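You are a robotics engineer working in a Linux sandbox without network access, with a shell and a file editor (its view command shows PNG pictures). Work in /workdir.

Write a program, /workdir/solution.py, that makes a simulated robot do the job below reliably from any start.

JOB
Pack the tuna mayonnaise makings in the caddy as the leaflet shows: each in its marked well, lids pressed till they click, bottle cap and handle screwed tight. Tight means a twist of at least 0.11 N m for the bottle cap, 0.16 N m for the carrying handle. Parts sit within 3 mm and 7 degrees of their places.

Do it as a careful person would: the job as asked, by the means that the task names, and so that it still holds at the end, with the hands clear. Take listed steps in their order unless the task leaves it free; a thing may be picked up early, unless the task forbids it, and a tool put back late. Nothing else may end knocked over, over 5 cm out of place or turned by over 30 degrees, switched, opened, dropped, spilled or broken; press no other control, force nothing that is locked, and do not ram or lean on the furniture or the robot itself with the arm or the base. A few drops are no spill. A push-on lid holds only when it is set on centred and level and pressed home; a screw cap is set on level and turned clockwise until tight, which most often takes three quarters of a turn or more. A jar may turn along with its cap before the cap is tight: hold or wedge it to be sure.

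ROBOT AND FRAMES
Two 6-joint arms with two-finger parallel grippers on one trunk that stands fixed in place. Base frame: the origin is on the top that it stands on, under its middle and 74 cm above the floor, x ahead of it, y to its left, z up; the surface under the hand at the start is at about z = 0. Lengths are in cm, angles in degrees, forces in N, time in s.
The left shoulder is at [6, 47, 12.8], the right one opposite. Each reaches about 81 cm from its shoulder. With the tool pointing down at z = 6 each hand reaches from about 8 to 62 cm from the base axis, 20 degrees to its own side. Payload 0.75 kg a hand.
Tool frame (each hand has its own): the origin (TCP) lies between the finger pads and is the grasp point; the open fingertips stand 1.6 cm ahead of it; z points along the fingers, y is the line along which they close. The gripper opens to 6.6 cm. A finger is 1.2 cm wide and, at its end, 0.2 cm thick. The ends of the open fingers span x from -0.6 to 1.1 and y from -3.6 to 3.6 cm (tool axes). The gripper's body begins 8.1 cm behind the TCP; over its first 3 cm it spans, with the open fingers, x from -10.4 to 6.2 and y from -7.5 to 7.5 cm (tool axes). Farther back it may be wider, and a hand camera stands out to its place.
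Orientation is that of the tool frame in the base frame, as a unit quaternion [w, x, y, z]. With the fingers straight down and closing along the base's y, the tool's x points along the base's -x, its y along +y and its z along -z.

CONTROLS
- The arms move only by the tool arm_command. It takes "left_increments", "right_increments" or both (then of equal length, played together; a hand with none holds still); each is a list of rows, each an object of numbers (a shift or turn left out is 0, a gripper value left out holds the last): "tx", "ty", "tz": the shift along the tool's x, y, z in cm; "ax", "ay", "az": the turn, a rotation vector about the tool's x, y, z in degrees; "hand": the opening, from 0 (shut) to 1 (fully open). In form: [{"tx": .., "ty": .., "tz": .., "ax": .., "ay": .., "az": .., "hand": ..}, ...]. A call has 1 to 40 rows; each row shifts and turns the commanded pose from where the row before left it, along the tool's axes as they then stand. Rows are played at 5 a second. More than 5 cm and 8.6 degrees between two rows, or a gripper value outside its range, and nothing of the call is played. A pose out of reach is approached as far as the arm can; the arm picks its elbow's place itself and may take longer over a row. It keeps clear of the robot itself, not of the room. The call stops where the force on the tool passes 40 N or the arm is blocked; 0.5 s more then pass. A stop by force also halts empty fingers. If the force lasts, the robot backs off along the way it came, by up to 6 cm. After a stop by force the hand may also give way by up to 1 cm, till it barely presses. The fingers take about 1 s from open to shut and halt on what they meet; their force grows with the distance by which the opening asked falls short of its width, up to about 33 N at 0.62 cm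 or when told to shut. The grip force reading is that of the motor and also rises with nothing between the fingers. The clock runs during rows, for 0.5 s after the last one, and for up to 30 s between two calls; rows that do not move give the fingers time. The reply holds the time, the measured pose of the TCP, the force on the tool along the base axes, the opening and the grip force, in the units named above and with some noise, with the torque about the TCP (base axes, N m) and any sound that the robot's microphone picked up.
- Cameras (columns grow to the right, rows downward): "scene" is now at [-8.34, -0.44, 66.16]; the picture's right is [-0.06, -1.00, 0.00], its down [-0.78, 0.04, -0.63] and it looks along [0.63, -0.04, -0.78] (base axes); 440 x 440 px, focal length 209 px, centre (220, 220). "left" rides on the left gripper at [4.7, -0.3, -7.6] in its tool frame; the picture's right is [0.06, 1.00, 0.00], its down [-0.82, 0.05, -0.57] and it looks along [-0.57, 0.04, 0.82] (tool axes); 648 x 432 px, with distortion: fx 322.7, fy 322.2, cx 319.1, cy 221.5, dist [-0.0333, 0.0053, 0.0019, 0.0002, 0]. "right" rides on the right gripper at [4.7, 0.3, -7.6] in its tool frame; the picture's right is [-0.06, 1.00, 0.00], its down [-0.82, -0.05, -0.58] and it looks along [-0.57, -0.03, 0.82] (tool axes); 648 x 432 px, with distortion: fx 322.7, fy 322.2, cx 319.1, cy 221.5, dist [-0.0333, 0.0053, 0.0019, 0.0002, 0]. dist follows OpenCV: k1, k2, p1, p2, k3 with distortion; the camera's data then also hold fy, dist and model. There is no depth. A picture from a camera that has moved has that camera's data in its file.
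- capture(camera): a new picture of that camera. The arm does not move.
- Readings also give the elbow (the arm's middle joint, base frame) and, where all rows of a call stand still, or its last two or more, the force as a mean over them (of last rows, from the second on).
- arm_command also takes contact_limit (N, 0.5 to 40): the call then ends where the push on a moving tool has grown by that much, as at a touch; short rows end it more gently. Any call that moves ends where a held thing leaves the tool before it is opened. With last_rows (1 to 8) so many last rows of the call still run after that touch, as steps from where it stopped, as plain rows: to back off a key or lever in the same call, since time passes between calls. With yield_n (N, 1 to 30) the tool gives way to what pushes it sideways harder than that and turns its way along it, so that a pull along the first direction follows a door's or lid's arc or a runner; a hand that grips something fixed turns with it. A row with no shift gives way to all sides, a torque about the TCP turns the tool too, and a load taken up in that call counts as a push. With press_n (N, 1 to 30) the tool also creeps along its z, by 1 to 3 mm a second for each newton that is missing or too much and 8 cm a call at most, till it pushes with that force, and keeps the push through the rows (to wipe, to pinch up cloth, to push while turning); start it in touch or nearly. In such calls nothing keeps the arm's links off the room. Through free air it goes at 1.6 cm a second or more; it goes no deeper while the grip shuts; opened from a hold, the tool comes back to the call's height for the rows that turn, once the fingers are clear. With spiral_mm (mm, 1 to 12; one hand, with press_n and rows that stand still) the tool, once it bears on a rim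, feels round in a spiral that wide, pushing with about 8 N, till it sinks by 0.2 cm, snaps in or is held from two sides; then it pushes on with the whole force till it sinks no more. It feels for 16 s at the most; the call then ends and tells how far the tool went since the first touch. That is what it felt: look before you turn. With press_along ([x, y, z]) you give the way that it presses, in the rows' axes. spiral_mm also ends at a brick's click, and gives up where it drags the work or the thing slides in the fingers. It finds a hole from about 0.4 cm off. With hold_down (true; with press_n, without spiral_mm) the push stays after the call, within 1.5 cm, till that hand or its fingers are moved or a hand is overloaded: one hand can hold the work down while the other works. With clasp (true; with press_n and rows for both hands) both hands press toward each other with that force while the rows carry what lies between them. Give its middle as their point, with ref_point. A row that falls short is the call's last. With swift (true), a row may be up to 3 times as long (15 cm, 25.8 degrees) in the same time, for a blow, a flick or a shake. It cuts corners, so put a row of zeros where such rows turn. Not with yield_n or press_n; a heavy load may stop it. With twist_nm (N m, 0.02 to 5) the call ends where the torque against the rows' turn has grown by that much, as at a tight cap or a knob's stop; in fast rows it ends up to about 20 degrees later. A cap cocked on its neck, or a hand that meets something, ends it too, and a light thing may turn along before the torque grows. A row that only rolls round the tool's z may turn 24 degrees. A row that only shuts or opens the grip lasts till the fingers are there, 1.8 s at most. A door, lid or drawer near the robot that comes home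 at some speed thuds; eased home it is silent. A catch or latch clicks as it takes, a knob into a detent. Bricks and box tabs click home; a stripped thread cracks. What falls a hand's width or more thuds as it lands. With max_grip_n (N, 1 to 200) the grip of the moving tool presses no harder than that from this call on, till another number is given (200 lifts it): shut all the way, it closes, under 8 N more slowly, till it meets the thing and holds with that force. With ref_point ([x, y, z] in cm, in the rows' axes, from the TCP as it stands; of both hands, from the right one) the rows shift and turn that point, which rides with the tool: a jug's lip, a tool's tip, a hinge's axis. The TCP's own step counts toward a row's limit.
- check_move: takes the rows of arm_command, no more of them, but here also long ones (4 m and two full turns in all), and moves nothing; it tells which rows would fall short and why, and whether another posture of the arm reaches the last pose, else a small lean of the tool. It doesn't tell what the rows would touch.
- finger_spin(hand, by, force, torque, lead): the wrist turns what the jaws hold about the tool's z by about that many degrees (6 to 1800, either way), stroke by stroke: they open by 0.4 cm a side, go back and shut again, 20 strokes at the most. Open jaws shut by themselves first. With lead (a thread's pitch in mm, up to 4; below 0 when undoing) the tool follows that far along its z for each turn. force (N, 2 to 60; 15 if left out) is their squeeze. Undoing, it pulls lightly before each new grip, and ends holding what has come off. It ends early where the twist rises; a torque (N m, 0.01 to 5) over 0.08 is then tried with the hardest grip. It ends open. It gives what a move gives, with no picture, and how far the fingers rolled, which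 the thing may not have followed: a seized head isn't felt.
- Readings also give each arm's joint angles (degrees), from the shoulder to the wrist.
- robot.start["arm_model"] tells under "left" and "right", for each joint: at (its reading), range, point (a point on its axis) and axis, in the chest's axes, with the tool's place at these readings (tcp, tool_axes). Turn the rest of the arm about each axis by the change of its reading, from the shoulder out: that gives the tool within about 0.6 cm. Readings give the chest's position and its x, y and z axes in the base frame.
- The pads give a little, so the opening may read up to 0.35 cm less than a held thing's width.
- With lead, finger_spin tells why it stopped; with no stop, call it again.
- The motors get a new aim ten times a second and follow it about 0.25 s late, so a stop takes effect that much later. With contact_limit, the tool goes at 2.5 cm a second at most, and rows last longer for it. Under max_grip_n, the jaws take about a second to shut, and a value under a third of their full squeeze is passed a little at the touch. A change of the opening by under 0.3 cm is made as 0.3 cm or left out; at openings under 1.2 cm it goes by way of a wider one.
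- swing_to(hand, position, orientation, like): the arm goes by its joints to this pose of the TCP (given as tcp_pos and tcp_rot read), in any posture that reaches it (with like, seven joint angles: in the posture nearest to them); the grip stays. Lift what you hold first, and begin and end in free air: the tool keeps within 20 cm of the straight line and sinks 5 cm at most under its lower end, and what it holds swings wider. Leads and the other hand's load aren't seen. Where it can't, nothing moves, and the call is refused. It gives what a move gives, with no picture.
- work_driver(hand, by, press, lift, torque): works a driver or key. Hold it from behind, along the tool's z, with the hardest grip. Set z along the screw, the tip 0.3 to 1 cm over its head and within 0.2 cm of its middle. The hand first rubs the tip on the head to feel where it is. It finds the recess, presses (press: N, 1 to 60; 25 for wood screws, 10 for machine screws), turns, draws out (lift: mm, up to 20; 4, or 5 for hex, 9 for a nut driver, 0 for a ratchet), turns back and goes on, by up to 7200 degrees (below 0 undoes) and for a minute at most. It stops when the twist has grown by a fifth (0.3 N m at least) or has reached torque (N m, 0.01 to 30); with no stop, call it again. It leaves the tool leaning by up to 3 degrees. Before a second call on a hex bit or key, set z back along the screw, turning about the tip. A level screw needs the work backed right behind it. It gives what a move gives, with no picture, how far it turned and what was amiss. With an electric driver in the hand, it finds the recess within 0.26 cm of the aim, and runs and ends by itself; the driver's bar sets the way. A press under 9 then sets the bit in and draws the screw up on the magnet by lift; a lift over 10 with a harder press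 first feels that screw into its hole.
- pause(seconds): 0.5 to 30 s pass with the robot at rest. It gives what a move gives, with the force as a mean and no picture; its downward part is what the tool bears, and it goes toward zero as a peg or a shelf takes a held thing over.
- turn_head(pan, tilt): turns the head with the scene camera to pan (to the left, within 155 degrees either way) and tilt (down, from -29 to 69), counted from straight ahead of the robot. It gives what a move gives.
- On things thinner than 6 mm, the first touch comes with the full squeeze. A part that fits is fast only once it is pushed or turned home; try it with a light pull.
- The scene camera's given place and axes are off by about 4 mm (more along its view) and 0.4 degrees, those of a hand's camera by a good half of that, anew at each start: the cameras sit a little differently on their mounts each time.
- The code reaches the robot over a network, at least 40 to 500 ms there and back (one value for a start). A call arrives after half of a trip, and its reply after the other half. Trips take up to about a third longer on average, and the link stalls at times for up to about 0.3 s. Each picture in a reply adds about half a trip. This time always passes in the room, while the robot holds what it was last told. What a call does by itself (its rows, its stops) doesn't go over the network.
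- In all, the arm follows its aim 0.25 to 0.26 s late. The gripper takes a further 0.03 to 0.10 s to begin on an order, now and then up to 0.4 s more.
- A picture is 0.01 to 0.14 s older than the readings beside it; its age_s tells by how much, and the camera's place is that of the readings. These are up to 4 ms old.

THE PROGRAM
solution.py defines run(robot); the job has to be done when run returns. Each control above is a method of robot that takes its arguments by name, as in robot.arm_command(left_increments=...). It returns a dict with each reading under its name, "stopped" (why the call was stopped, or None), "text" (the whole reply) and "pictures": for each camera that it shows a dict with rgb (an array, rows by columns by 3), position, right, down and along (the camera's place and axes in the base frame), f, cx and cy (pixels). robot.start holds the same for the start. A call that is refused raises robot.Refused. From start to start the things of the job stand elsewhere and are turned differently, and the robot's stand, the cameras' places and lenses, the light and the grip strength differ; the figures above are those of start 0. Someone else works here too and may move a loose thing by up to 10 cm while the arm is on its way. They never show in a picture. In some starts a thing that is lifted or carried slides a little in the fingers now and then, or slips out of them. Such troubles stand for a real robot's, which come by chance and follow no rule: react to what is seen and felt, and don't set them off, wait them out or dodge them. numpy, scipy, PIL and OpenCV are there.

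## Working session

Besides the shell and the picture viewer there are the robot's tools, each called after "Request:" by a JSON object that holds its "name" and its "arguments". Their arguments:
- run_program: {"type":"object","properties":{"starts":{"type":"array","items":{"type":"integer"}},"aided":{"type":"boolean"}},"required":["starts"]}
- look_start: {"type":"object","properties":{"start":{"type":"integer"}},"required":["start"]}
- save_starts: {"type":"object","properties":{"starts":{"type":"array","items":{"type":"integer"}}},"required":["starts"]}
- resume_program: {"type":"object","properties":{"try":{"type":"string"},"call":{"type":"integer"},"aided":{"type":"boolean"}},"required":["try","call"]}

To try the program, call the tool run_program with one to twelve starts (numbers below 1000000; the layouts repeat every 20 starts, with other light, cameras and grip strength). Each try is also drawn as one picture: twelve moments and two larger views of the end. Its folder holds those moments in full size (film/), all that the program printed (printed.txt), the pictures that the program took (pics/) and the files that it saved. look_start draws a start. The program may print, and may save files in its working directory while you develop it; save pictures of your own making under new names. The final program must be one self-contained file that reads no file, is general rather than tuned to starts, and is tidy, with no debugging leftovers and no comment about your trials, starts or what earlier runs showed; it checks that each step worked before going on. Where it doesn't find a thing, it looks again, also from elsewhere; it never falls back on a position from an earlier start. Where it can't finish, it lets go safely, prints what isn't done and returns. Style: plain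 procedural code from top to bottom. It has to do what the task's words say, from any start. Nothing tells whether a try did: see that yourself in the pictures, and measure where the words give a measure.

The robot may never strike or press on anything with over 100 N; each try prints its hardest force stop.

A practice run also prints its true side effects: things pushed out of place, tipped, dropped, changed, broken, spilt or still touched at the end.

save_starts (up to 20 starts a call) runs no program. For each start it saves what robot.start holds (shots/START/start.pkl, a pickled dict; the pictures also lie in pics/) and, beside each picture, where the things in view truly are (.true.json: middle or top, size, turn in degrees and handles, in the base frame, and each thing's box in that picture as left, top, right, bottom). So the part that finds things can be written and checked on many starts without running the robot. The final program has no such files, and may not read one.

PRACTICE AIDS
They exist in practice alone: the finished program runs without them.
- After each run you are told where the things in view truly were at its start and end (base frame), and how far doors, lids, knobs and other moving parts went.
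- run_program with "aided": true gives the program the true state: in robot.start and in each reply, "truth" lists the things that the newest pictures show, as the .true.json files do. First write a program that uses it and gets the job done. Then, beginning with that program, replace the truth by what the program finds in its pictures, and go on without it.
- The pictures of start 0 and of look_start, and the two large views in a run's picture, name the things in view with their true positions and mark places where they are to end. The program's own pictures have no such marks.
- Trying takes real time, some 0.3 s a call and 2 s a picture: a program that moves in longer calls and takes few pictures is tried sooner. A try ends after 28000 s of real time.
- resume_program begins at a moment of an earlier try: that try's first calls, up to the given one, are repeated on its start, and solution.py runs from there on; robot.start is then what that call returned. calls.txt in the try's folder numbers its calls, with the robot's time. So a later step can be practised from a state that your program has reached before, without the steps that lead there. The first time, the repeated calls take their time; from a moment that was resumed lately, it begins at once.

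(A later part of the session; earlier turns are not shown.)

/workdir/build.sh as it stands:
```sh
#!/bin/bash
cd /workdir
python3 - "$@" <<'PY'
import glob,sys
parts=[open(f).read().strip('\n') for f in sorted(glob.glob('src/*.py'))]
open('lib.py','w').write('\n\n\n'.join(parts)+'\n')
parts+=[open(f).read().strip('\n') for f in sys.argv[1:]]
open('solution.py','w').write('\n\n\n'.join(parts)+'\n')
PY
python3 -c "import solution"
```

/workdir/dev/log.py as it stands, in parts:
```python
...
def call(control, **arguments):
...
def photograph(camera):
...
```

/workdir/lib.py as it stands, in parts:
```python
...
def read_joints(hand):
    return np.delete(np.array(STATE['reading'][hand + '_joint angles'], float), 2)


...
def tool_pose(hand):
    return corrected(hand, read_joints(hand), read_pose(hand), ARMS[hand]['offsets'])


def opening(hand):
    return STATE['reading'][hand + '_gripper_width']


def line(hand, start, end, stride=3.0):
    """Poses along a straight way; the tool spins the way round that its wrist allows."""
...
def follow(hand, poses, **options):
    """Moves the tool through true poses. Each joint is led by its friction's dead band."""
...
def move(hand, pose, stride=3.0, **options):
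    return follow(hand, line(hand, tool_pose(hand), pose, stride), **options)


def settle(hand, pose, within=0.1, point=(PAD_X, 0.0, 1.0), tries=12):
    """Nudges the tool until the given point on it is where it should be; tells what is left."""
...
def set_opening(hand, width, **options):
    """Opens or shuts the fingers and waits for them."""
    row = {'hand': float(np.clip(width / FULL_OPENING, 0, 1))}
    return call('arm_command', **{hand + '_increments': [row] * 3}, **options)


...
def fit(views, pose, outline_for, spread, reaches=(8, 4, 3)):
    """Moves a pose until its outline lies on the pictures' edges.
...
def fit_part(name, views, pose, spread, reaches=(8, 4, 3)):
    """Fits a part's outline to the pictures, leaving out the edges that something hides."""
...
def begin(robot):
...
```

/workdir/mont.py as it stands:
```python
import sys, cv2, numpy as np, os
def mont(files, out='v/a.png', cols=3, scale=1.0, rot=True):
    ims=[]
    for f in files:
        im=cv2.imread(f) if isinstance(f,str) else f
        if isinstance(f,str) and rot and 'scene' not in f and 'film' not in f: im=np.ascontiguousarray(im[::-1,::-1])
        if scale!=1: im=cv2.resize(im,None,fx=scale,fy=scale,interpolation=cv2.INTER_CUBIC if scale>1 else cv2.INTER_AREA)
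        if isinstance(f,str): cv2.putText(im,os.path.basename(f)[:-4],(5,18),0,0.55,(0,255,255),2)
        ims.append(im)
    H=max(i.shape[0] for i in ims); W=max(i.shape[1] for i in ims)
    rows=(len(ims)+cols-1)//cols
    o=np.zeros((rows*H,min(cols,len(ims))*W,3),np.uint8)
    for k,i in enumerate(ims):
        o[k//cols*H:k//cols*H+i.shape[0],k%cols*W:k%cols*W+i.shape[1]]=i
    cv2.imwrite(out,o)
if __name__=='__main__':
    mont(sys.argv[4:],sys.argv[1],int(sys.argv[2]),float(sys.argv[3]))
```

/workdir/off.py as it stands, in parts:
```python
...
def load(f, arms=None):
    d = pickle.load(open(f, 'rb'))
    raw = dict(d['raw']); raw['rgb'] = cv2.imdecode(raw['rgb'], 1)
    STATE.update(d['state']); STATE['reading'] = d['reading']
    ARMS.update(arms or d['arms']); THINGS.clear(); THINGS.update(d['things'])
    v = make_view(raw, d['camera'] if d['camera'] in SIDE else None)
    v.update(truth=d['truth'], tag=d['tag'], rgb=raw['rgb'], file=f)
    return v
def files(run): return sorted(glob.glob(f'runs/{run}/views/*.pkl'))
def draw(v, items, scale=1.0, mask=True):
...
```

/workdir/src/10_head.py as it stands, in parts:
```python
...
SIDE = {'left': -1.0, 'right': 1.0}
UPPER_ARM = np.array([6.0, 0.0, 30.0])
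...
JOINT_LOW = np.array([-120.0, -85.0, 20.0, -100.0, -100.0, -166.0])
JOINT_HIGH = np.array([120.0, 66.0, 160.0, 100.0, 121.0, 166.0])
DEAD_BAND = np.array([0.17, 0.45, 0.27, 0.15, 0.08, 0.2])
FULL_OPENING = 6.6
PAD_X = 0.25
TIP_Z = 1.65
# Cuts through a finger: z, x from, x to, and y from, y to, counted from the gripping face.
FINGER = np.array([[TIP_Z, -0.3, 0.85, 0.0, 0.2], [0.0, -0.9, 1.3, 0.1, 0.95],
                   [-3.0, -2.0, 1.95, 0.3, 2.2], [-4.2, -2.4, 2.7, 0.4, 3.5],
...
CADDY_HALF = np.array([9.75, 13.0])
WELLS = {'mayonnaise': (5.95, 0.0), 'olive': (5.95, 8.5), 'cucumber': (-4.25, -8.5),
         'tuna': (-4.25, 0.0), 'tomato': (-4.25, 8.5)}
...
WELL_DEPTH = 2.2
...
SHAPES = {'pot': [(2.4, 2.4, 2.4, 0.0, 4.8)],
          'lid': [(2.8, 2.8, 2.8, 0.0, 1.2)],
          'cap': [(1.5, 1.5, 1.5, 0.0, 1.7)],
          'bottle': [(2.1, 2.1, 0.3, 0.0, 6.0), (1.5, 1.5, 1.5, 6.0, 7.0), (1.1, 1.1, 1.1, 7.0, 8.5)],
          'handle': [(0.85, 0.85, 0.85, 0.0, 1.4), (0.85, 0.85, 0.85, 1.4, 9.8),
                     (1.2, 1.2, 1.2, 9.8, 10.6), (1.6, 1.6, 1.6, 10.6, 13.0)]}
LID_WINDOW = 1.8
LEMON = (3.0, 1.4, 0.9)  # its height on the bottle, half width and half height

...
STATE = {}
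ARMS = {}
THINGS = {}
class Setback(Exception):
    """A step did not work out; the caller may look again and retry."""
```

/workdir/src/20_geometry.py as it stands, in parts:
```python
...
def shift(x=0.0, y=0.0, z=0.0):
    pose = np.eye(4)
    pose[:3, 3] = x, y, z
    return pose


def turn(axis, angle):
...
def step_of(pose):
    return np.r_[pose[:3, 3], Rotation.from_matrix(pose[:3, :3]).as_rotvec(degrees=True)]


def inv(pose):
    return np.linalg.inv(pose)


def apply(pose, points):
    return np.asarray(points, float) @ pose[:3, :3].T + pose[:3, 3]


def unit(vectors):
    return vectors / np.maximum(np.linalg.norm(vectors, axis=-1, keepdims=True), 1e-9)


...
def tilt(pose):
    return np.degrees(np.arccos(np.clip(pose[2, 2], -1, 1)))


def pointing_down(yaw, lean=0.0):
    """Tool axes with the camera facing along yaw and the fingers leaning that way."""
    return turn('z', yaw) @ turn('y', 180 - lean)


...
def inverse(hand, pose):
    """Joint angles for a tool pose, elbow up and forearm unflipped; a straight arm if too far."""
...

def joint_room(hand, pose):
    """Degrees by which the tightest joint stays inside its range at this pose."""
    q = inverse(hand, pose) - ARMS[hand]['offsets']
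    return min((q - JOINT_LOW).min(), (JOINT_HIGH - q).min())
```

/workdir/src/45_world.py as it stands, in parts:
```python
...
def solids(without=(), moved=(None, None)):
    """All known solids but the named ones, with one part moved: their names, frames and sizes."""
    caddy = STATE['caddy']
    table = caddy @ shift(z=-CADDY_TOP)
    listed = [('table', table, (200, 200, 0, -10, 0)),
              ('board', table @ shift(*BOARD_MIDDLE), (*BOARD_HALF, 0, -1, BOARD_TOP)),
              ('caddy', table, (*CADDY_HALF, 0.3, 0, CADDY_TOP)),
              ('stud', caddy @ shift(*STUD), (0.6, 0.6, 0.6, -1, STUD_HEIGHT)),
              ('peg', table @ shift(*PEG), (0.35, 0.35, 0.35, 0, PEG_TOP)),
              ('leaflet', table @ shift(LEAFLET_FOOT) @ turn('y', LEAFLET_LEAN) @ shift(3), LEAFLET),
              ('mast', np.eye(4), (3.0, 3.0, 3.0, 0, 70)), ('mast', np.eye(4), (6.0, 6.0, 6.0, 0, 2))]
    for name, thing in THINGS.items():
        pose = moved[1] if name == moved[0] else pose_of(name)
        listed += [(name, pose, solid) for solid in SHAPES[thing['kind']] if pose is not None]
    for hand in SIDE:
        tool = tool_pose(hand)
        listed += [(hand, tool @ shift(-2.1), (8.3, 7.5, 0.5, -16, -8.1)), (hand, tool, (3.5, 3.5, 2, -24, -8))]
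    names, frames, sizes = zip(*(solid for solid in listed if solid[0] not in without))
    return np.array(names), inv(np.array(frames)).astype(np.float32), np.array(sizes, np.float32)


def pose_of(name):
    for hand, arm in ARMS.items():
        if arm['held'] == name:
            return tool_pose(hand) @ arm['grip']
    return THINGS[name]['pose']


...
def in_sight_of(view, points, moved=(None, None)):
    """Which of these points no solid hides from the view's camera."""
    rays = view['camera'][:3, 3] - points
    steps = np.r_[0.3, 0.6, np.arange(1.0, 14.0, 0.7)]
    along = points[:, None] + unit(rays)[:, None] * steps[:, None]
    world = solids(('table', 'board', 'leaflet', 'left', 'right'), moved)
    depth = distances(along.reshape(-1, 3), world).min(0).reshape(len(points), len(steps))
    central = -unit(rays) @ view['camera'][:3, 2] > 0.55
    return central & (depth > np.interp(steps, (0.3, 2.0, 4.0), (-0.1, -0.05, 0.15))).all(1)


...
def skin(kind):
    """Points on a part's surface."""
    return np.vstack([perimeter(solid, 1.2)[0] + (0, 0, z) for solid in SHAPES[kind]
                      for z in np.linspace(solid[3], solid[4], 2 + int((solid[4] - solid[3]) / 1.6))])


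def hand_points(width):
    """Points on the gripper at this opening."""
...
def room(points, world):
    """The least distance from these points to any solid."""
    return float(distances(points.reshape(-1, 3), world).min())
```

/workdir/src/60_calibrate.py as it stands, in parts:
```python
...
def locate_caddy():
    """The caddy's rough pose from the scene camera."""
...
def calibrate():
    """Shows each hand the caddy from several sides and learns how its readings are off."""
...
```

View /workdir/v/a.png

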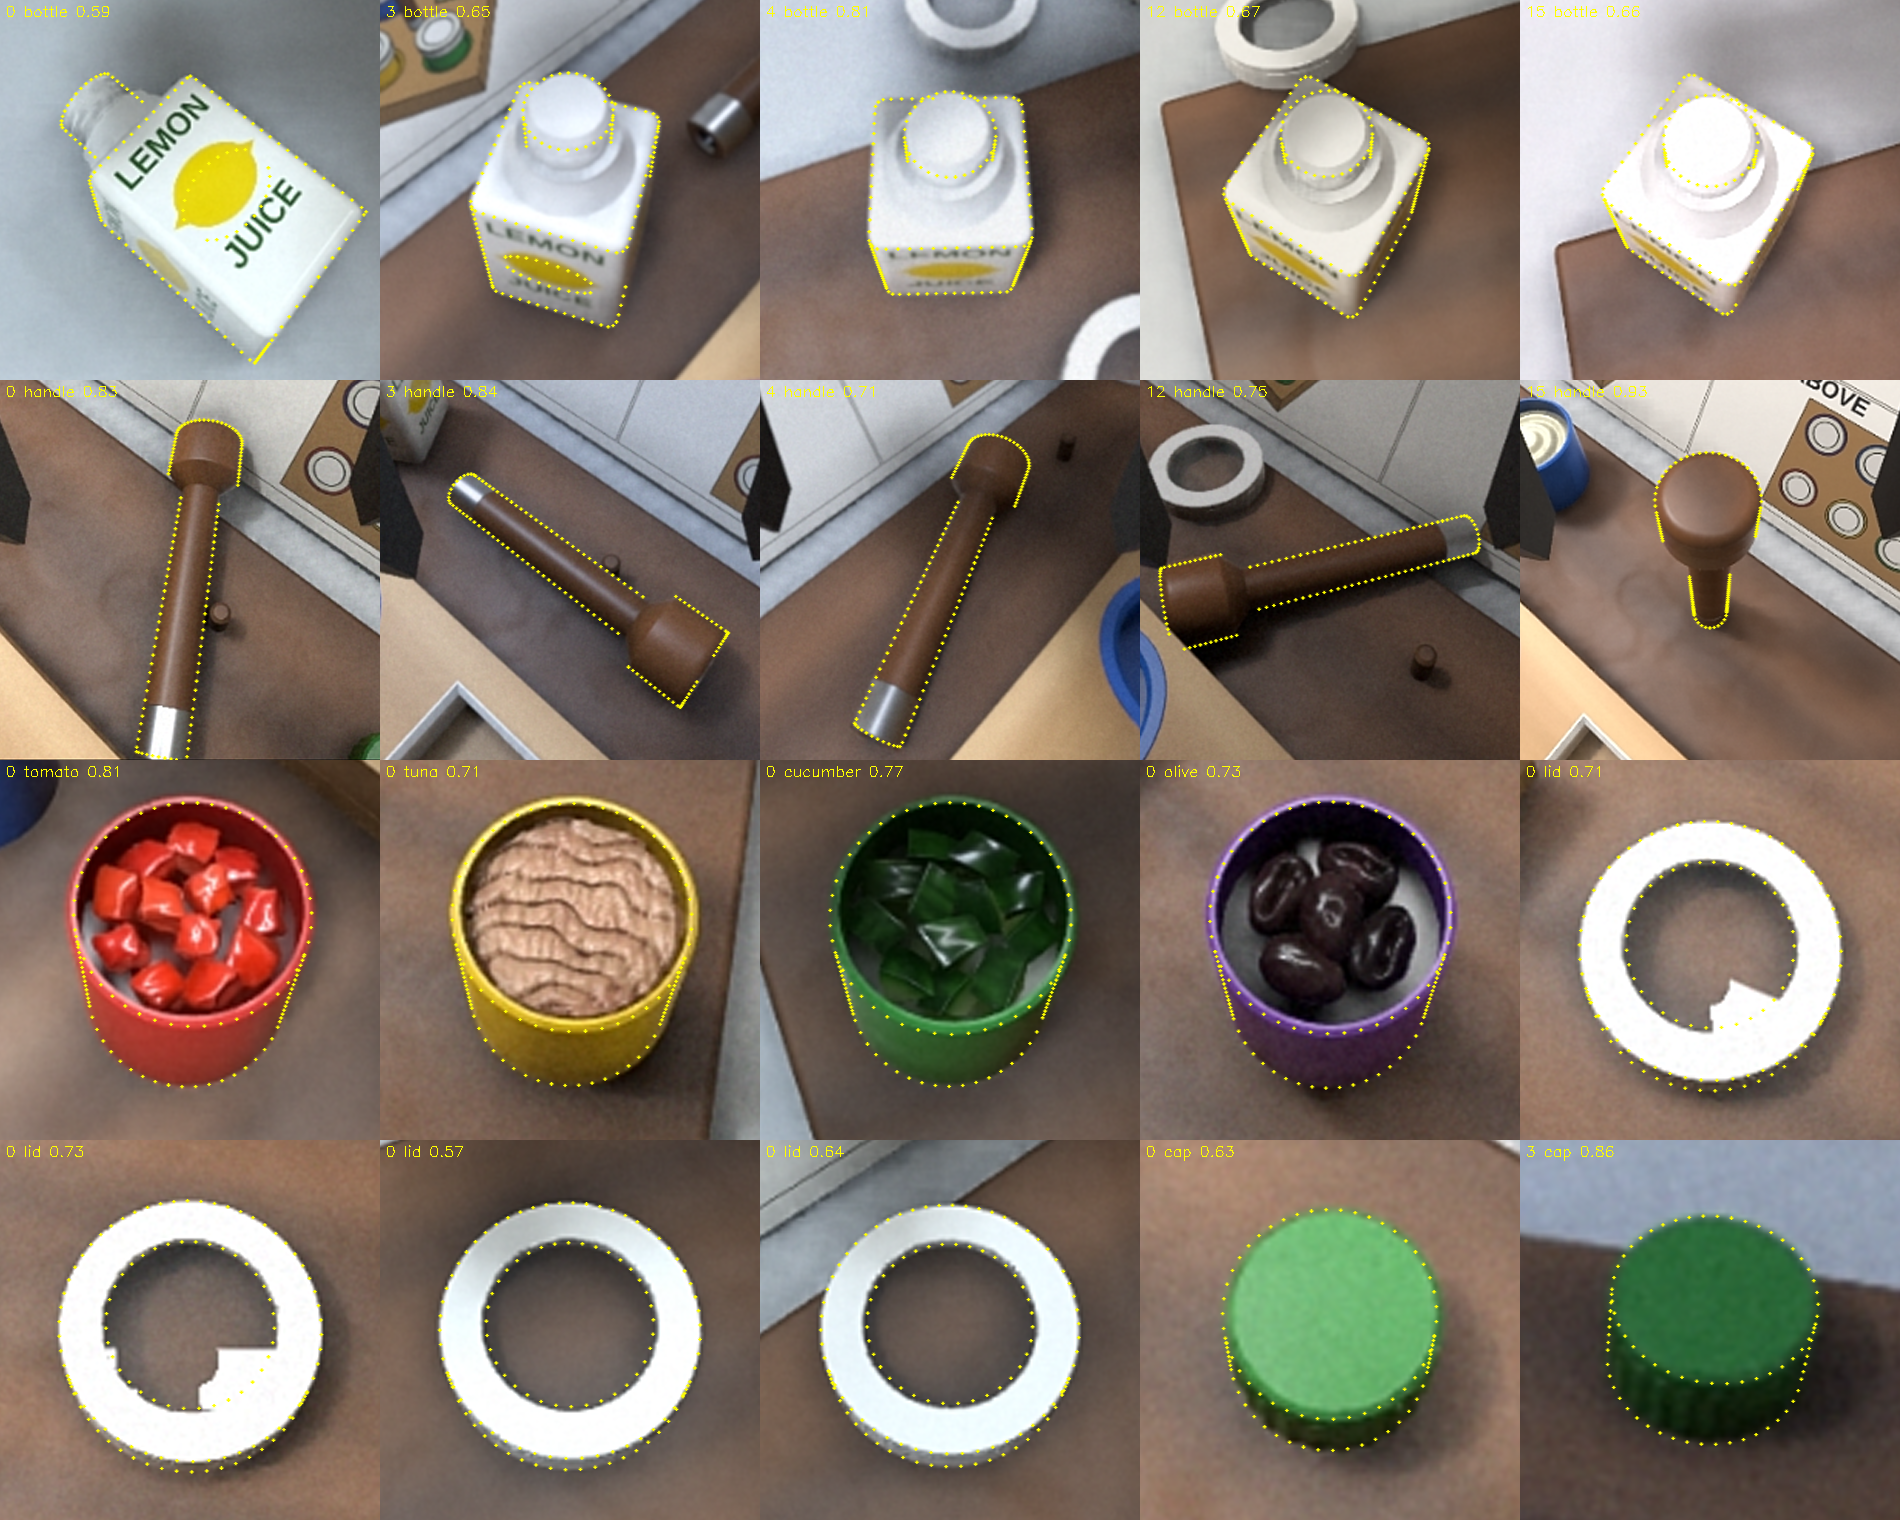

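```bash
cd /workdir && python3 - <<'E'
p='/workdir/src/20_geometry.py'; s=open(p).read()
s=s[:s.index('def joint_room')]+'''def joint_room(hand, pose):
    """Degrees by which the tightest joint stays inside its range, the elbow kept from swinging out."""
    q = inverse(hand, pose) - ARMS[hand]['offsets']
    elbow = turn('z', SIDE[hand] * q[0]) @ turn('y', q[1]) @ shift(*UPPER_ARM)
    return min((q - JOINT_LOW).min(), (JOINT_HIGH - q).min(), 2 * (ELBOW_OUT + SIDE[hand] * elbow[1, 3]))
'''
open(p,'w').write(s)
p='/workdir/src/10_head.py'; s=open(p).read()
s=s.replace("DEAD_BAND =","ELBOW_OUT = 6.5\nHAND_OUT = 58.0\nDEAD_BAND =")
s=s.replace("TIP_Z = 1.65\n","TIP_Z = 1.65\nPINCH = np.array([PAD_X, 0.0, 1.2])\n")
s=s.replace("LID_WINDOW = 1.8\n","GRIP_HEIGHT = {'pot': 3.5, 'lid': 0.7, 'cap': 0.95, 'bottle': 4.6, 'handle': 11.4}\nLID_WINDOW = 1.8\n")
open(p,'w').write(s)
p='/workdir/src/45_world.py'; s=open(p).read()
s=s.replace("        tool = tool_pose(hand)\n","        tool = tool_pose(hand)\n        listed += [('wall', shift(y=SIDE[hand] * (HAND_OUT + 20)), (200, 20, 0, 0, 200))]\n")
s=s.replace("solids(('table', 'board', 'leaflet', 'left', 'right'), moved)","solids(('table', 'board', 'leaflet', 'wall', 'mast', 'left', 'right'), moved)")
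open(p,'w').write(s)
E
cat > src/55_travel.py <<'E'
# ---------------------------------------------------------------- travelling

def within_reach(hand, pose):
    """The pose, drawn toward the shoulder as far as the arm's length asks for."""
    for _ in range(80):
        if inverse(hand, pose)[2] - ARMS[hand]['offsets'][2] > JOINT_LOW[2] + 4:
            break
        pose = shift(*(0.25 * unit(ARMS[hand]['shoulder'][:2] - pose[:2, 3]))) @ pose
    return pose


def raised(hand, pose, height):
    return within_reach(hand, shift(z=height) @ pose)


def route(hand, goal, stride):
    """The lowest way up, across and down to the goal that is clear; None if there is none."""
    arm, start = ARMS[hand], tool_pose(hand)
    points = hand_points(opening(hand))
    if arm['held']:
        points = np.vstack([points, apply(arm['grip'], skin(THINGS[arm['held']]['kind']))])
    world = solids((hand, arm['held']))

    def gap(poses):
        return room(np.array([apply(pose, points) for pose in poses]), world)

    ends = min(gap([start]), gap([goal]), 0.6) - 0.3
    lowest = max(start[2, 3], goal[2, 3])
    for level in np.arange(lowest, max(lowest + 1, 38), 1.5):
        up, over = (raised(hand, pose, level - pose[2, 3]) for pose in (start, goal))
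        legs = [[within_reach(hand, pose) for pose in line(hand, a, b, step)]
                for a, b, step in ((start, up, 1.5), (up, over, stride), (over, goal, 1.5))]
        poses = sum(legs, [])
        if gap(legs[1]) > 2.0 and gap(poses) > ends and min(joint_room(hand, pose) for pose in legs[1] + [goal]) > 0:
            return sum((leg + leg[-1:] * (len(leg) > 1) for leg in legs), [])
    return None


def travel(hand, goal, required=True):
    """Takes the hand to the goal over whatever stands between."""
    poses = route(hand, goal, 2.2 if ARMS[hand]['held'] else 3.2)
    if poses is None and required:
        raise Setback(f'the {hand} hand has no clear way')
    if poses is not None:
        reply = follow(hand, poses)
        if reply['stopped']:
            raise Setback(f'the {hand} hand was stopped on its way: {reply["stopped"]}')
    return poses is not None


def park(hand):
    """Takes the hand out of the other's way."""
    place = shift(30, -42 * SIDE[hand], 25) @ pointing_down(0)
    if np.linalg.norm(tool_pose(hand)[:3, 3] - place[:3, 3]) > 3:
        travel(hand, place)
E
cat > src/70_plan.py <<'E'
# ---------------------------------------------------------------- choosing hand and grip

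def width_of(name, grip):
    """How wide the part is where this grip, the part's pose in the tool frame, pinches it."""
    shape = SHAPES[THINGS[name]['kind']]
    height = apply(inv(grip), PINCH)[2]
    return 2 * next((solid for solid in shape if height < solid[4]), shape[-1])[0]


def open_width(name, grip):
    return min(width_of(name, grip) + 1.8, FULL_OPENING)


def turns_of(name):
    """The turns about its axis that leave a part as it was."""
    return [turn('z', angle) for angle in range(0, 360, 90 if name == 'bottle' else 10)]


def top_grips(name, leans):
    """Grips from the part's top, each with its cost."""
    height = GRIP_HEIGHT[THINGS[name]['kind']]
    return [(inv(shift(z=height) @ pointing_down(0, lean) @ shift(*-PINCH)), abs(lean) / 25) for lean in leans]


def ease(hand, pose, points, worlds):
    """How comfortable a pose and the way down to it are; None if they are out of the question."""
    joints = min(joint_room(hand, pose) - 5, joint_room(hand, shift(z=2.5) @ pose))
    if joints < 0:
        return None
    swept = np.array([apply(raised(hand, pose, height), points) for height in (0, 1, 2, 3.5, 5, 7)])
    ground, beside = room(swept[0], worlds[0]), room(swept, worlds[1])
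    if ground < -0.05 or beside < 0.05:
        return None
    q = inverse(hand, pose)
    return (min(joints / 12, 1) + 2.5 * min(beside / 1.5, 1) ** 0.5 + min(ground / 0.2, 1)
            - abs(q[3]) / 60 - abs(q[5]) / 400)


def best_pose(hand, name, grip, places, without=()):
    """The easiest tool pose that holds the part at one of these places, and its ease."""
    over_caddy = (np.abs(apply(inv(STATE['caddy']), places[0][:3, 3])[:2]) < CADDY_HALF).all()
    ground = ('table', 'board', 'caddy') if over_caddy else ('table', 'board')
    everything = set(solids()[0])
    worlds = solids(everything - set(ground)), solids((name, *SIDE, *ground, *without))
    points, best = hand_points(open_width(name, grip)), (None, -np.inf)
    for place in places:
        for spin in turns_of(name):
            pose = place @ spin @ inv(grip)
            score = ease(hand, pose, points, worlds)
            if score is not None and score > best[1]:
                best = (pose, score)
    return best


def plan(name, grips, goals, hands=SIDE):
    """The best hand, grip and goal for carrying a part; None if no hand can do it."""
    best = (-np.inf, None)
    for hand in hands:
        for grip, cost in grips:
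            grasp, score = best_pose(hand, name, grip, [THINGS[name]['pose']])
            for goal, (place, without) in goals.items() if grasp is not None else ():
                total = score - cost + best_pose(hand, name, grip, [place], without)[1]
                if total > best[0]:
                    best = (total, {'hand': hand, 'grip': grip, 'goal': goal, 'ease': total})
    return best[1]
E
cat > dev/aid.py <<'E'
def kind_of(n): return 'pot' if n.endswith(' pot') else {'pot lid':'lid','bottle cap':'cap','lemon juice bottle':'bottle','carrying handle':'handle'}.get(n)
def true_frame():
    return STATE['caddy'] @ inv(STATE['true_caddy'])
def aided_things(truth):
    c = [t for t in truth if t['name'] == 'wooden caddy'][0]['centre']
    STATE['true_caddy'] = shift(31.75, c[1], 4.2)
    n = 0
    for t in truth:
        k = kind_of(t['name'])
        if not k: continue
        name = t['name'].split()[1] if k == 'pot' else k
        if k == 'lid': n += 1; name = 'lid %d' % n
        THINGS[name] = {'kind': k, 'pose': true_frame() @ shift(*t['centre']) @ turn('z', t['yaw']) @ (turn('x', t['tilt']) if t['tilt'] > 45 else np.eye(4)) @ shift(z=-t['size'][2] / 2)}
def truth_of(name):
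    k = THINGS[name]['kind']; best = None
    for t in STATE['truth']:
        if kind_of(t['name']) == k and (k != 'pot' or name in t['name']):
            c = apply(true_frame(), t['centre']); d = np.linalg.norm(c - apply(pose_of(name), [0, 0, t['size'][2] / 2]))
            if best is None or d < best[0]: best = (d, c, t)
    return best
def tell(tag, name):
    b = truth_of(name)
    if b is None: print('   ', tag, name, 'no truth'); return
    mine = apply(pose_of(name), [0, 0, b[2]['size'][2] / 2])
    print('   ', tag, name, 'true(caddy frame)', np.array(b[2]['centre']) - STATE['true_caddy'][:3, 3], 'tilt', b[2]['tilt'], 'yaw', b[2]['yaw'], '| mine-true', mine - b[1], 'tilt %.1f' % tilt(pose_of(name)))
def force(hand):
    r = STATE['reading']; return np.array(r.get(hand + '_mean force', r[hand + '_force']))
def save_state(tag):
    pickle.dump(dict(arms=ARMS, things=THINGS, state={k: v for k, v in STATE.items() if k not in ('robot', 'reading', 'raw', 'views')}), open('state_%s_%d.pkl' % (tag, STATE['calls']), 'wb'))
    print('saved', tag, STATE['calls'])
def load_state(robot, f):
    begin(robot); d = pickle.load(open(f, 'rb')); ARMS.update(d['arms']); THINGS.update(d['things']); STATE.update(d['state'])
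    call('pause', seconds=0.5)
E
cat > dev/t3.py <<'E'
def look(hand, name, spread=(.6, .6, .1, 0, 0, 0)):
    v = photograph(hand)
    r = fit_part(name, [v], THINGS[name]['pose'], spread, (20, 10, 4, 3))
    THINGS[name]['pose'] = r['pose']; print('    look', name, r['agree'], '%.2f' % r['share']); tell('look', name)
    return v
def inhand(hand):
    name = ARMS[hand]['held']; v = photograph(hand)
    r = fit_part(name, [v], pose_of(name), (.3, .3, .3, 4, 4, 0), (16, 8, 4, 3))
    print('    inhand', name, r['agree'], '%.2f' % r['share'], step_of(inv(pose_of(name)) @ r['pose']))
    ARMS[hand]['grip'] = inv(v['tool']) @ r['pose']; tell('inhand', name)
    return v
def pick(hand, name, grip, squeeze=15):
    park('left' if hand == 'right' else 'right')
    set_opening(hand, open_width(name, grip))
    grasp = best_pose(hand, name, grip, [THINGS[name]['pose']])[0]
    travel(hand, raised(hand, grasp, 6))
    look(hand, name)
    grasp = best_pose(hand, name, grip, [THINGS[name]['pose']])[0]
    move(hand, raised(hand, grasp, 2.0), 1.0); a = settle(hand, raised(hand, grasp, 2.0), 0.15)
    move(hand, grasp, 0.5); b = settle(hand, grasp, 0.12, tries=4)
    print('    at grasp %.2f %.2f' % (a, b), step_of(inv(grasp) @ tool_pose(hand)), 'q', read_joints(hand), 'F', force(hand))
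    set_opening(hand, 0, max_grip_n=squeeze); set_opening(hand, 0)
    print('    width', opening(hand), 'grip', STATE['reading'][hand + '_grip_force'], step_of(inv(grasp) @ tool_pose(hand)))
    ARMS[hand].update(held=name, grip=inv(tool_pose(hand)) @ grasp @ grip)
    move(hand, raised(hand, grasp, 3), 0.8)
    inhand(hand)
def over(hand, name, place, without=(), height=7):
    tool = best_pose(hand, name, ARMS[hand]['grip'], [place], without)[0]
    place = tool @ ARMS[hand]['grip']
    travel(hand, raised(hand, tool, height))
    v = inhand(hand)
    r = fit([v], STATE['caddy'], caddy_outline, (.3, .3, .1, .2, .2, .2), (8, 4, 3))
    print('    caddy', r['agree'], '%.2f' % r['share'], apply(r['pose'] @ inv(STATE['caddy']), place[:3, 3]) - place[:3, 3])
    return place
def run(robot):
    begin(robot)
    STATE['caddy'] = locate_caddy()
    for h in SIDE: park(h)
    STATE['tag'] = 'cal'
    calibrate()
    aided_things(STATE['truth'] + [t for t in robot.start['truth'] if t not in STATE['truth']])
    STATE['tag'] = 'pots'; save_state('cal')
    for name in WELLS:
        place = STATE['caddy'] @ shift(*WELLS[name], -WELL_DEPTH)
        t0 = time.process_time()
        p = plan(name, top_grips(name, (0, 10, 20, 28, 35)), {name: (place, ())}); hand = p['hand']
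        print(name, hand, 'lean %.0f' % (180 - tilt(p['grip'])), 'ease %.2f' % p['ease'], 'cpu %.1f' % (time.process_time() - t0))
        pick(hand, name, p['grip'])
        place = over(hand, name, place)
        tool = place @ inv(ARMS[hand]['grip']); foot = ARMS[hand]['grip'][:3, 3]
        move(hand, raised(hand, tool, WELL_DEPTH + 0.8), 1.0); a = settle(hand, raised(hand, tool, WELL_DEPTH + 0.8), 0.1, foot)
        print('    hover %.2f' % a, 'F', force(hand)); tell('hover', name)
        for z in (1.5, 0.7, 0, -0.5):
            move(hand, shift(z=z) @ tool, 0.4)
            print('    z', z, pose_of(name)[:3, 3] - place[:3, 3], 'F', force(hand)); tell('down', name)
        inhand(hand)
        THINGS[name]['pose'] = place
        set_opening(hand, FULL_OPENING); ARMS[hand]['held'] = None
        move(hand, raised(hand, tool, 6), 1.0)
        look(hand, name, (.3, .3, .3, 0, 0, 0))
    park(hand); save_state('pots')
E
./build.sh dev/log.py dev/aid.py dev/t3.py
```

```text
(no output)
```

Request:
{"name": "run_program", "arguments": {"starts": [0], "aided": true}}

```text
start 0: the program ran to its end; ended at 295 s after 177 calls; force stops 0; side effects: none; picture: runs/009_start0/film.png
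truly, at the start (base frame, cm): red tomato pot middle [32.0, 16.0, 3.6], turned -90.0 degrees; yellow tuna pot middle [30.6, -39.3, 3.6], turned -165.0 degrees; green cucumber pot middle [35.1, 32.9, 3.6], turned 34.0 degrees; purple olive pot middle [29.5, -24.5, 3.6], turned 103.0 degrees; blue mayonnaise pot middle [40.0, 16.0, 3.6], turned -90.0 degrees; lemon juice bottle middle [58.0, 31.2, 2.1], turned -55.0 degrees; pot lid middle [40.0, -22.0, 1.8], turned -90.0 degrees; pot lid middle [41.9, -37.6, 1.8], turned 66.0 degrees; pot lid middle [44.3, 26.6, 1.8], turned 176.0 degrees; pot lid middle [48.2, 11.1, 1.8], turned -132.0 degrees; pot lid middle [42.2, -29.2, 1.8], turned -180.0 degrees; bottle cap middle [46.7, -17.8, 2.1], turned 120.0 degrees; carrying handle middle [47.8, -8.0, 2.3], turned -60.0 degrees; wooden caddy middle [31.7, -3.0, 3.4], turned -90.0 degrees; makings board middle [36.0, -3.0, 1.4], turned -90.0 degrees; caddy leaflet middle [63.0, -3.0, 13.3], turned -90.0 degrees
truly, at the end (base frame, cm): red tomato pot middle [27.5, 5.4, 4.8], turned -101.0 degrees; yellow tuna pot middle [27.5, -2.9, 4.8], turned -120.0 degrees; green cucumber pot middle [27.5, -11.4, 4.8], turned -9.0 degrees; purple olive pot middle [37.7, 5.4, 4.8], turned 120.0 degrees; blue mayonnaise pot middle [37.7, -2.9, 4.8], turned -110.0 degrees; lemon juice bottle middle [58.0, 31.2, 2.1], turned -55.0 degrees; pot lid middle [40.0, -22.0, 1.8], turned -90.0 degrees; pot lid middle [41.9, -37.6, 1.8], turned 66.0 degrees; pot lid middle [44.3, 26.6, 1.8], turned 176.0 degrees; pot lid middle [48.2, 11.1, 1.8], turned -132.0 degrees; pot lid middle [42.2, -29.2, 1.8], turned -180.0 degrees; bottle cap middle [46.7, -17.8, 2.1], turned 120.0 degrees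; carrying handle middle [47.8, -8.0, 2.2], turned -60.0 degrees; small orange t-shirt middle [17.2, 71.8, 3.2], its own corners (two of the hem, then the upper outer ends) [[25.1, 72.3, 0.1], [17.9, 71.5, 0.1], [12.3, 81.7, 0.1], [22.7, 64.1, 0.1]], the middle of its top edge [8.8, 74.1, 0.5], 20% lying open
  z 0 [0.04 0.18 0.18] F [-1.3  1.5  7.6]
    down tuna true(caddy frame) [-4.15  0.1   0.6 ] tilt 1 yaw -120.0 | mine-true [-0.06  0.07 -0.22] tilt 0.2
    z -0.5 [-0.02  0.24  0.05] F [-0.7  1.1 12.1]
    down tuna true(caddy frame) [-4.25  0.1   0.6 ] tilt 0 yaw -120.0 | mine-true [-0.03  0.11 -0.35] tilt 0.7
    inhand tuna 41 0.84 [-0.16 -0.06  0.14 -0.09  1.27 -0.  ]
    inhand tuna true(caddy frame) [-4.25  0.1   0.6 ] tilt 0 yaw -120.0 | mine-true [-0.03 -0.01 -0.22] tilt 0.6
    look tuna 53 0.78
    look tuna true(caddy frame) [-4.25  0.1   0.6 ] tilt 0 yaw -120.0 | mine-true [ 0.16  0.03 -0.52] tilt 0.0
tomato left lean 0 ease 8.99 cpu 0.4
    look tomato 83 0.87
    look tomato true(caddy frame) [ 0.25 19.   -0.6 ] tilt 0 yaw -90.0 | mine-true [ 0.02  0.02 -0.09] tilt 0.0
    at grasp 0.11 0.06 [ 0.04  0.05  0.09 -0.27  0.03 -0.51] q [ 51.3  16.6 101.8  -3.   60.9   3. ] F [ 0.9 -1.6  0.9]
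    width 4.71 grip 12.6 [ 0.07  0.07  0.17 -0.27  0.03 -0.52]
    inhand tomato 57 0.76 [ 0.05  0.09 -0.14  0.03 -0.12 -0.  ]
    inhand tomato true(caddy frame) [ 0.05 19.2   2.1 ] tilt 0 yaw -90.0 | mine-true [ 0.11 -0.04 -0.24] tilt 0.7
    inhand tomato 59 0.82 [ 0.06  0.    0.13  0.03 -0.58 -0.  ]
    inhand tomato true(caddy frame) [-4.05  8.7   7.5 ] tilt 1 yaw -100.0 | mine-true [-0.02 -0.01 -0.08] tilt 0.7
    caddy 145 0.90 [ 0.   -0.01  0.01]
    hover 0.08 F [ 1.2 -0.6  0.8]
    hover tomato true(caddy frame) [-4.35  8.5   3.3 ] tilt 0 yaw -100.0 | mine-true [ 0.04 -0.04 -0.12] tilt 0.2
    z 1.5 [-0.07 -0.05  1.48] F [-0.7 -2.   1.5]
    down tomato true(caddy frame) [-4.35  8.5   1.8 ] tilt 0 yaw -100.0 | mine-true [ 0.04 -0.04 -0.12] tilt 0.2
    z 0.7 [-0.03 -0.04  0.67] F [ 0.8 -0.7  0.9]
    down tomato true(caddy frame) [-4.35  8.5   1.  ] tilt 0 yaw -100.0 | mine-true [ 0.07 -0.03 -0.13] tilt 0.1
    z 0 [ 0.04 -0.09  0.28] F [ 0.3  0.3 10.3]
    down tomato true(caddy frame) [-4.25  8.4   0.6 ] tilt 0 yaw -100.0 | mine-true [ 0.03  0.02 -0.12] tilt 0.2
    z -0.5 [ 0.12 -0.25  0.07] F [ 1.1 -0.5 13.2]
    down tomato true(caddy frame) [-4.25  8.4   0.6 ] tilt 0 yaw -101.0 | mine-true [ 0.1  -0.11 -0.33] tilt 1.1
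    inhand tomato 29 0.69 [-0.27 -0.07  0.21 -1.59  4.22 -0.  ]
    inhand tomato true(caddy frame) [-4.25  8.4   0.6 ] tilt 0 yaw -101.0 | mine-true [ 0.05 -0.03 -0.13] tilt 3.6
    look tomato 42 0.62
    look tomato true(caddy frame) [-4.25  8.4   0.6 ] tilt 0 yaw -101.0 | mine-true [ 0.04 -0.02 -0.35] tilt 0.0
saved pots 177
```

```bash
cd /workdir && head -78 runs/009_start0/printed.txt | sed 's/true(caddy frame)//' | grep -v "down\b" | cut -c1-170; python3 - <<'E'
from off import *
F=files('009_start0')[17:]
ims=[]
for f in F[:5]+F[10:14]:
    v=load(f); name=ARMS[v['hand']]['held']; ims.append(draw(v,[]))
mont(ims,'v/a.png',3,0.85)
E
```

```text
saved cal 37
mayonnaise left lean 10 ease 8.57 cpu 0.3
    look mayonnaise 84 0.86
    look mayonnaise  [ 8.25 19.   -0.6 ] tilt 0 yaw -90.0 | mine-true [ 0.03  0.   -0.05] tilt 0.0
    at grasp 0.16 0.09 [ 0.07 -0.06  0.13  0.07  0.13  0.07] q [43.8 20.  97.1 -3.3 52.5  5.2] F [-0.5  0.1  1.4]
    width 4.71 grip 12.9 [ 0.16 -0.01  0.18 -0.12  0.57  0.2 ]
    inhand mayonnaise 49 0.72 [ 0.1   0.01 -0.09  1.    1.77 -0.  ]
    inhand mayonnaise  [ 8.15 19.    1.9 ] tilt 0 yaw -90.0 | mine-true [ 0.12 -0.1  -0.16] tilt 2.0
    inhand mayonnaise 47 0.68 [ 0.01 -0.01 -0.08 -0.86  0.35 -0.  ]
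    inhand mayonnaise  [6.05 0.1  7.8 ] tilt 2 yaw -110.0 | mine-true [ 0.12 -0.18 -0.26] tilt 0.8
    caddy 95 0.98 [ 0.01 -0.    0.02]
    hover 0.07 F [-3.1  4.4 -2.5]
    hover mayonnaise  [5.85 0.2  3.5 ] tilt 2 yaw -110.0 | mine-true [ 0.11 -0.13 -0.24] tilt 0.1
    z 1.5 [ 0.18 -0.14  2.23] F [ 1.3 -3.2  1.2]
    z 0.7 [ 0.08 -0.01  0.94] F [ 0.2 -1.9  1.1]
    z 0 [ 0.11 -0.05  0.25] F [ 1.  -2.7  3.3]
    z -0.5 [ 0.18 -0.16  0.12] F [-2.2  2.2  8.8]
    inhand mayonnaise 27 0.71 [-0.13  0.05  0.06  0.22  2.43 -0.  ]
    inhand mayonnaise  [5.95 0.1  0.6 ] tilt 0 yaw -110.0 | mine-true [ 0.18 -0.19 -0.22] tilt 1.7
    look mayonnaise 48 0.69
    look mayonnaise  [5.95 0.1  0.6 ] tilt 0 yaw -110.0 | mine-true [ 0.03 -0.03 -0.08] tilt 0.0
olive right lean 10 ease 8.26 cpu 0.3
    look olive 61 0.63
    look olive  [ -2.25 -21.5   -0.6 ] tilt 0 yaw 103.0 | mine-true [-0.09 -0.07 -0.12] tilt 0.0
    at grasp 0.13 0.10 [ 0.05  0.09  0.1  -0.01  0.32  0.59] q [ 43.1  -3.1 129.    2.6  43.1   2.6] F [ 0.   1.6 -2.9]
    width 4.5 grip 13.4 [ 0.    0.16 -0.03 -0.45  0.07  0.01]
    inhand olive 61 0.88 [ 0.13  0.15 -0.29 -0.13  2.36 -0.  ]
    inhand olive  [ -2.35 -21.7    2.1 ] tilt 0 yaw 102.0 | mine-true [ 0.11  0.1  -0.42] tilt 2.8
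    inhand olive 62 0.87 [ 0.01 -0.02 -0.1   0.18  0.13 -0.  ]
    inhand olive  [6.05 8.4  7.3 ] tilt 2 yaw 119.0 | mine-true [ 0.27  0.37 -0.47] tilt 0.3
    caddy 40 1.00 [ 0.09  0.04 -0.08]
    hover 0.15 F [ 0.5  1.5 -3.6]
    hover olive  [5.65 8.2  3.4 ] tilt 2 yaw 120.0 | mine-true [ 0.26  0.19 -0.45] tilt 0.6
    z 1.5 [0.03 0.29 2.03] F [5.5 9.1 0.8]
    z 0.7 [-0.03  0.14  1.04] F [ 4.9  6.9 -0.1]
    z 0 [0.12 0.03 0.14] F [ 0.1  0.  -1.2]
    z -0.5 [ 0.09 -0.01  0.1 ] F [-1.2 -3.5 -1.4]
    inhand olive 32 0.80 [-0.01  0.02  0.12  0.   -0.96 -0.  ]
    inhand olive  [5.85 8.3  0.8 ] tilt 5 yaw 120.0 | mine-true [ 0.13  0.14 -0.38] tilt 1.4
    look olive 38 0.59
    look olive  [5.95 8.4  0.6 ] tilt 0 yaw 120.0 | mine-true [ 0.2   0.33 -0.84] tilt 0.0
cucumber left lean 20 ease 7.99 cpu 0.3
    look cucumber 58 0.71
    look cucumber  [ 3.35 35.9  -0.6 ] tilt 0 yaw 34.0 | mine-true [ 0.05  0.04 -0.12] tilt 0.0
    at grasp 0.03 0.02 [-0.   -0.01 -0.02 -0.01  0.04  0.29] q [ 27.4  -7.9 136.7  -3.2  30.5   2.6] F [0.2 0.6 2.1]
    width 4.68 grip 12.0 [ 0.08 -0.09  0.09 -0.01  0.14  0.17]
    inhand cucumber 44 0.65 [ 0.16 -0.1   0.   -1.83  0.03 -0.  ]
    inhand cucumber  [ 3.15 35.8   2.2 ] tilt 0 yaw 34.0 | mine-true [ 0.24  0.03 -0.08] tilt 2.1
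    inhand cucumber 49 0.73 [-0.01  0.04  0.01  1.78  1.79 -0.  ]
    inhand cucumber  [-4.15 -8.    6.8 ] tilt 3 yaw -9.0 | mine-true [ 0.13 -0.23 -0.16] tilt 3.8
    caddy 74 0.86 [-0.01 -0.01  0.01]
    hover 0.07 F [  2.6 -10.   -0.1]
    hover cucumber  [-4.35 -8.4   3.5 ] tilt 2 yaw -9.0 | mine-true [ 0.09 -0.16 -0.21] tilt 0.2
    z 1.5 [ 0.08 -0.12  2.15] F [ 0.3 -1.6  1.5]
    z 0.7 [ 0.11 -0.05  1.02] F [-0.1 -1.8  1.5]
    z 0 [ 0.11 -0.05  0.36] F [-0.6  0.5  3.6]
    z -0.5 [ 0.17 -0.2   0.23] F [ 0.6 -0.8 10.4]
    inhand cucumber 33 0.85 [-0.31 -0.01  0.11  0.65  3.14 -0.  ]
    inhand cucumber  [-4.25 -8.5   0.6 ] tilt 0 yaw -9.0 | mine-true [ 0.07 -0.03 -0.06] tilt 2.7
    look cucumber 38 0.56
    look cucumber  [-4.25 -8.4   0.6 ] tilt 0 yaw -9.0 | mine-true [ 0.03 -0.35 -0.37] tilt 0.0
tuna right lean 0 ease 8.71 cpu 0.3
    look tuna 81 0.94
    look tuna  [ -1.15 -36.3   -0.6 ] tilt 0 yaw -165.0 | mine-true [-0.2  -0.15 -0.18] tilt 0.0
    at grasp 0.10 0.06 [-0.05 -0.04 -0.07  0.08  0.06  0.03] q [ 15.9  -9.  134.7   2.5  53.1   3.1] F [1.6 0.4 2.4]
    width 4.71 grip 12.3 [ 0.09 -0.15  0.07 -0.19  0.26  0.37]
```

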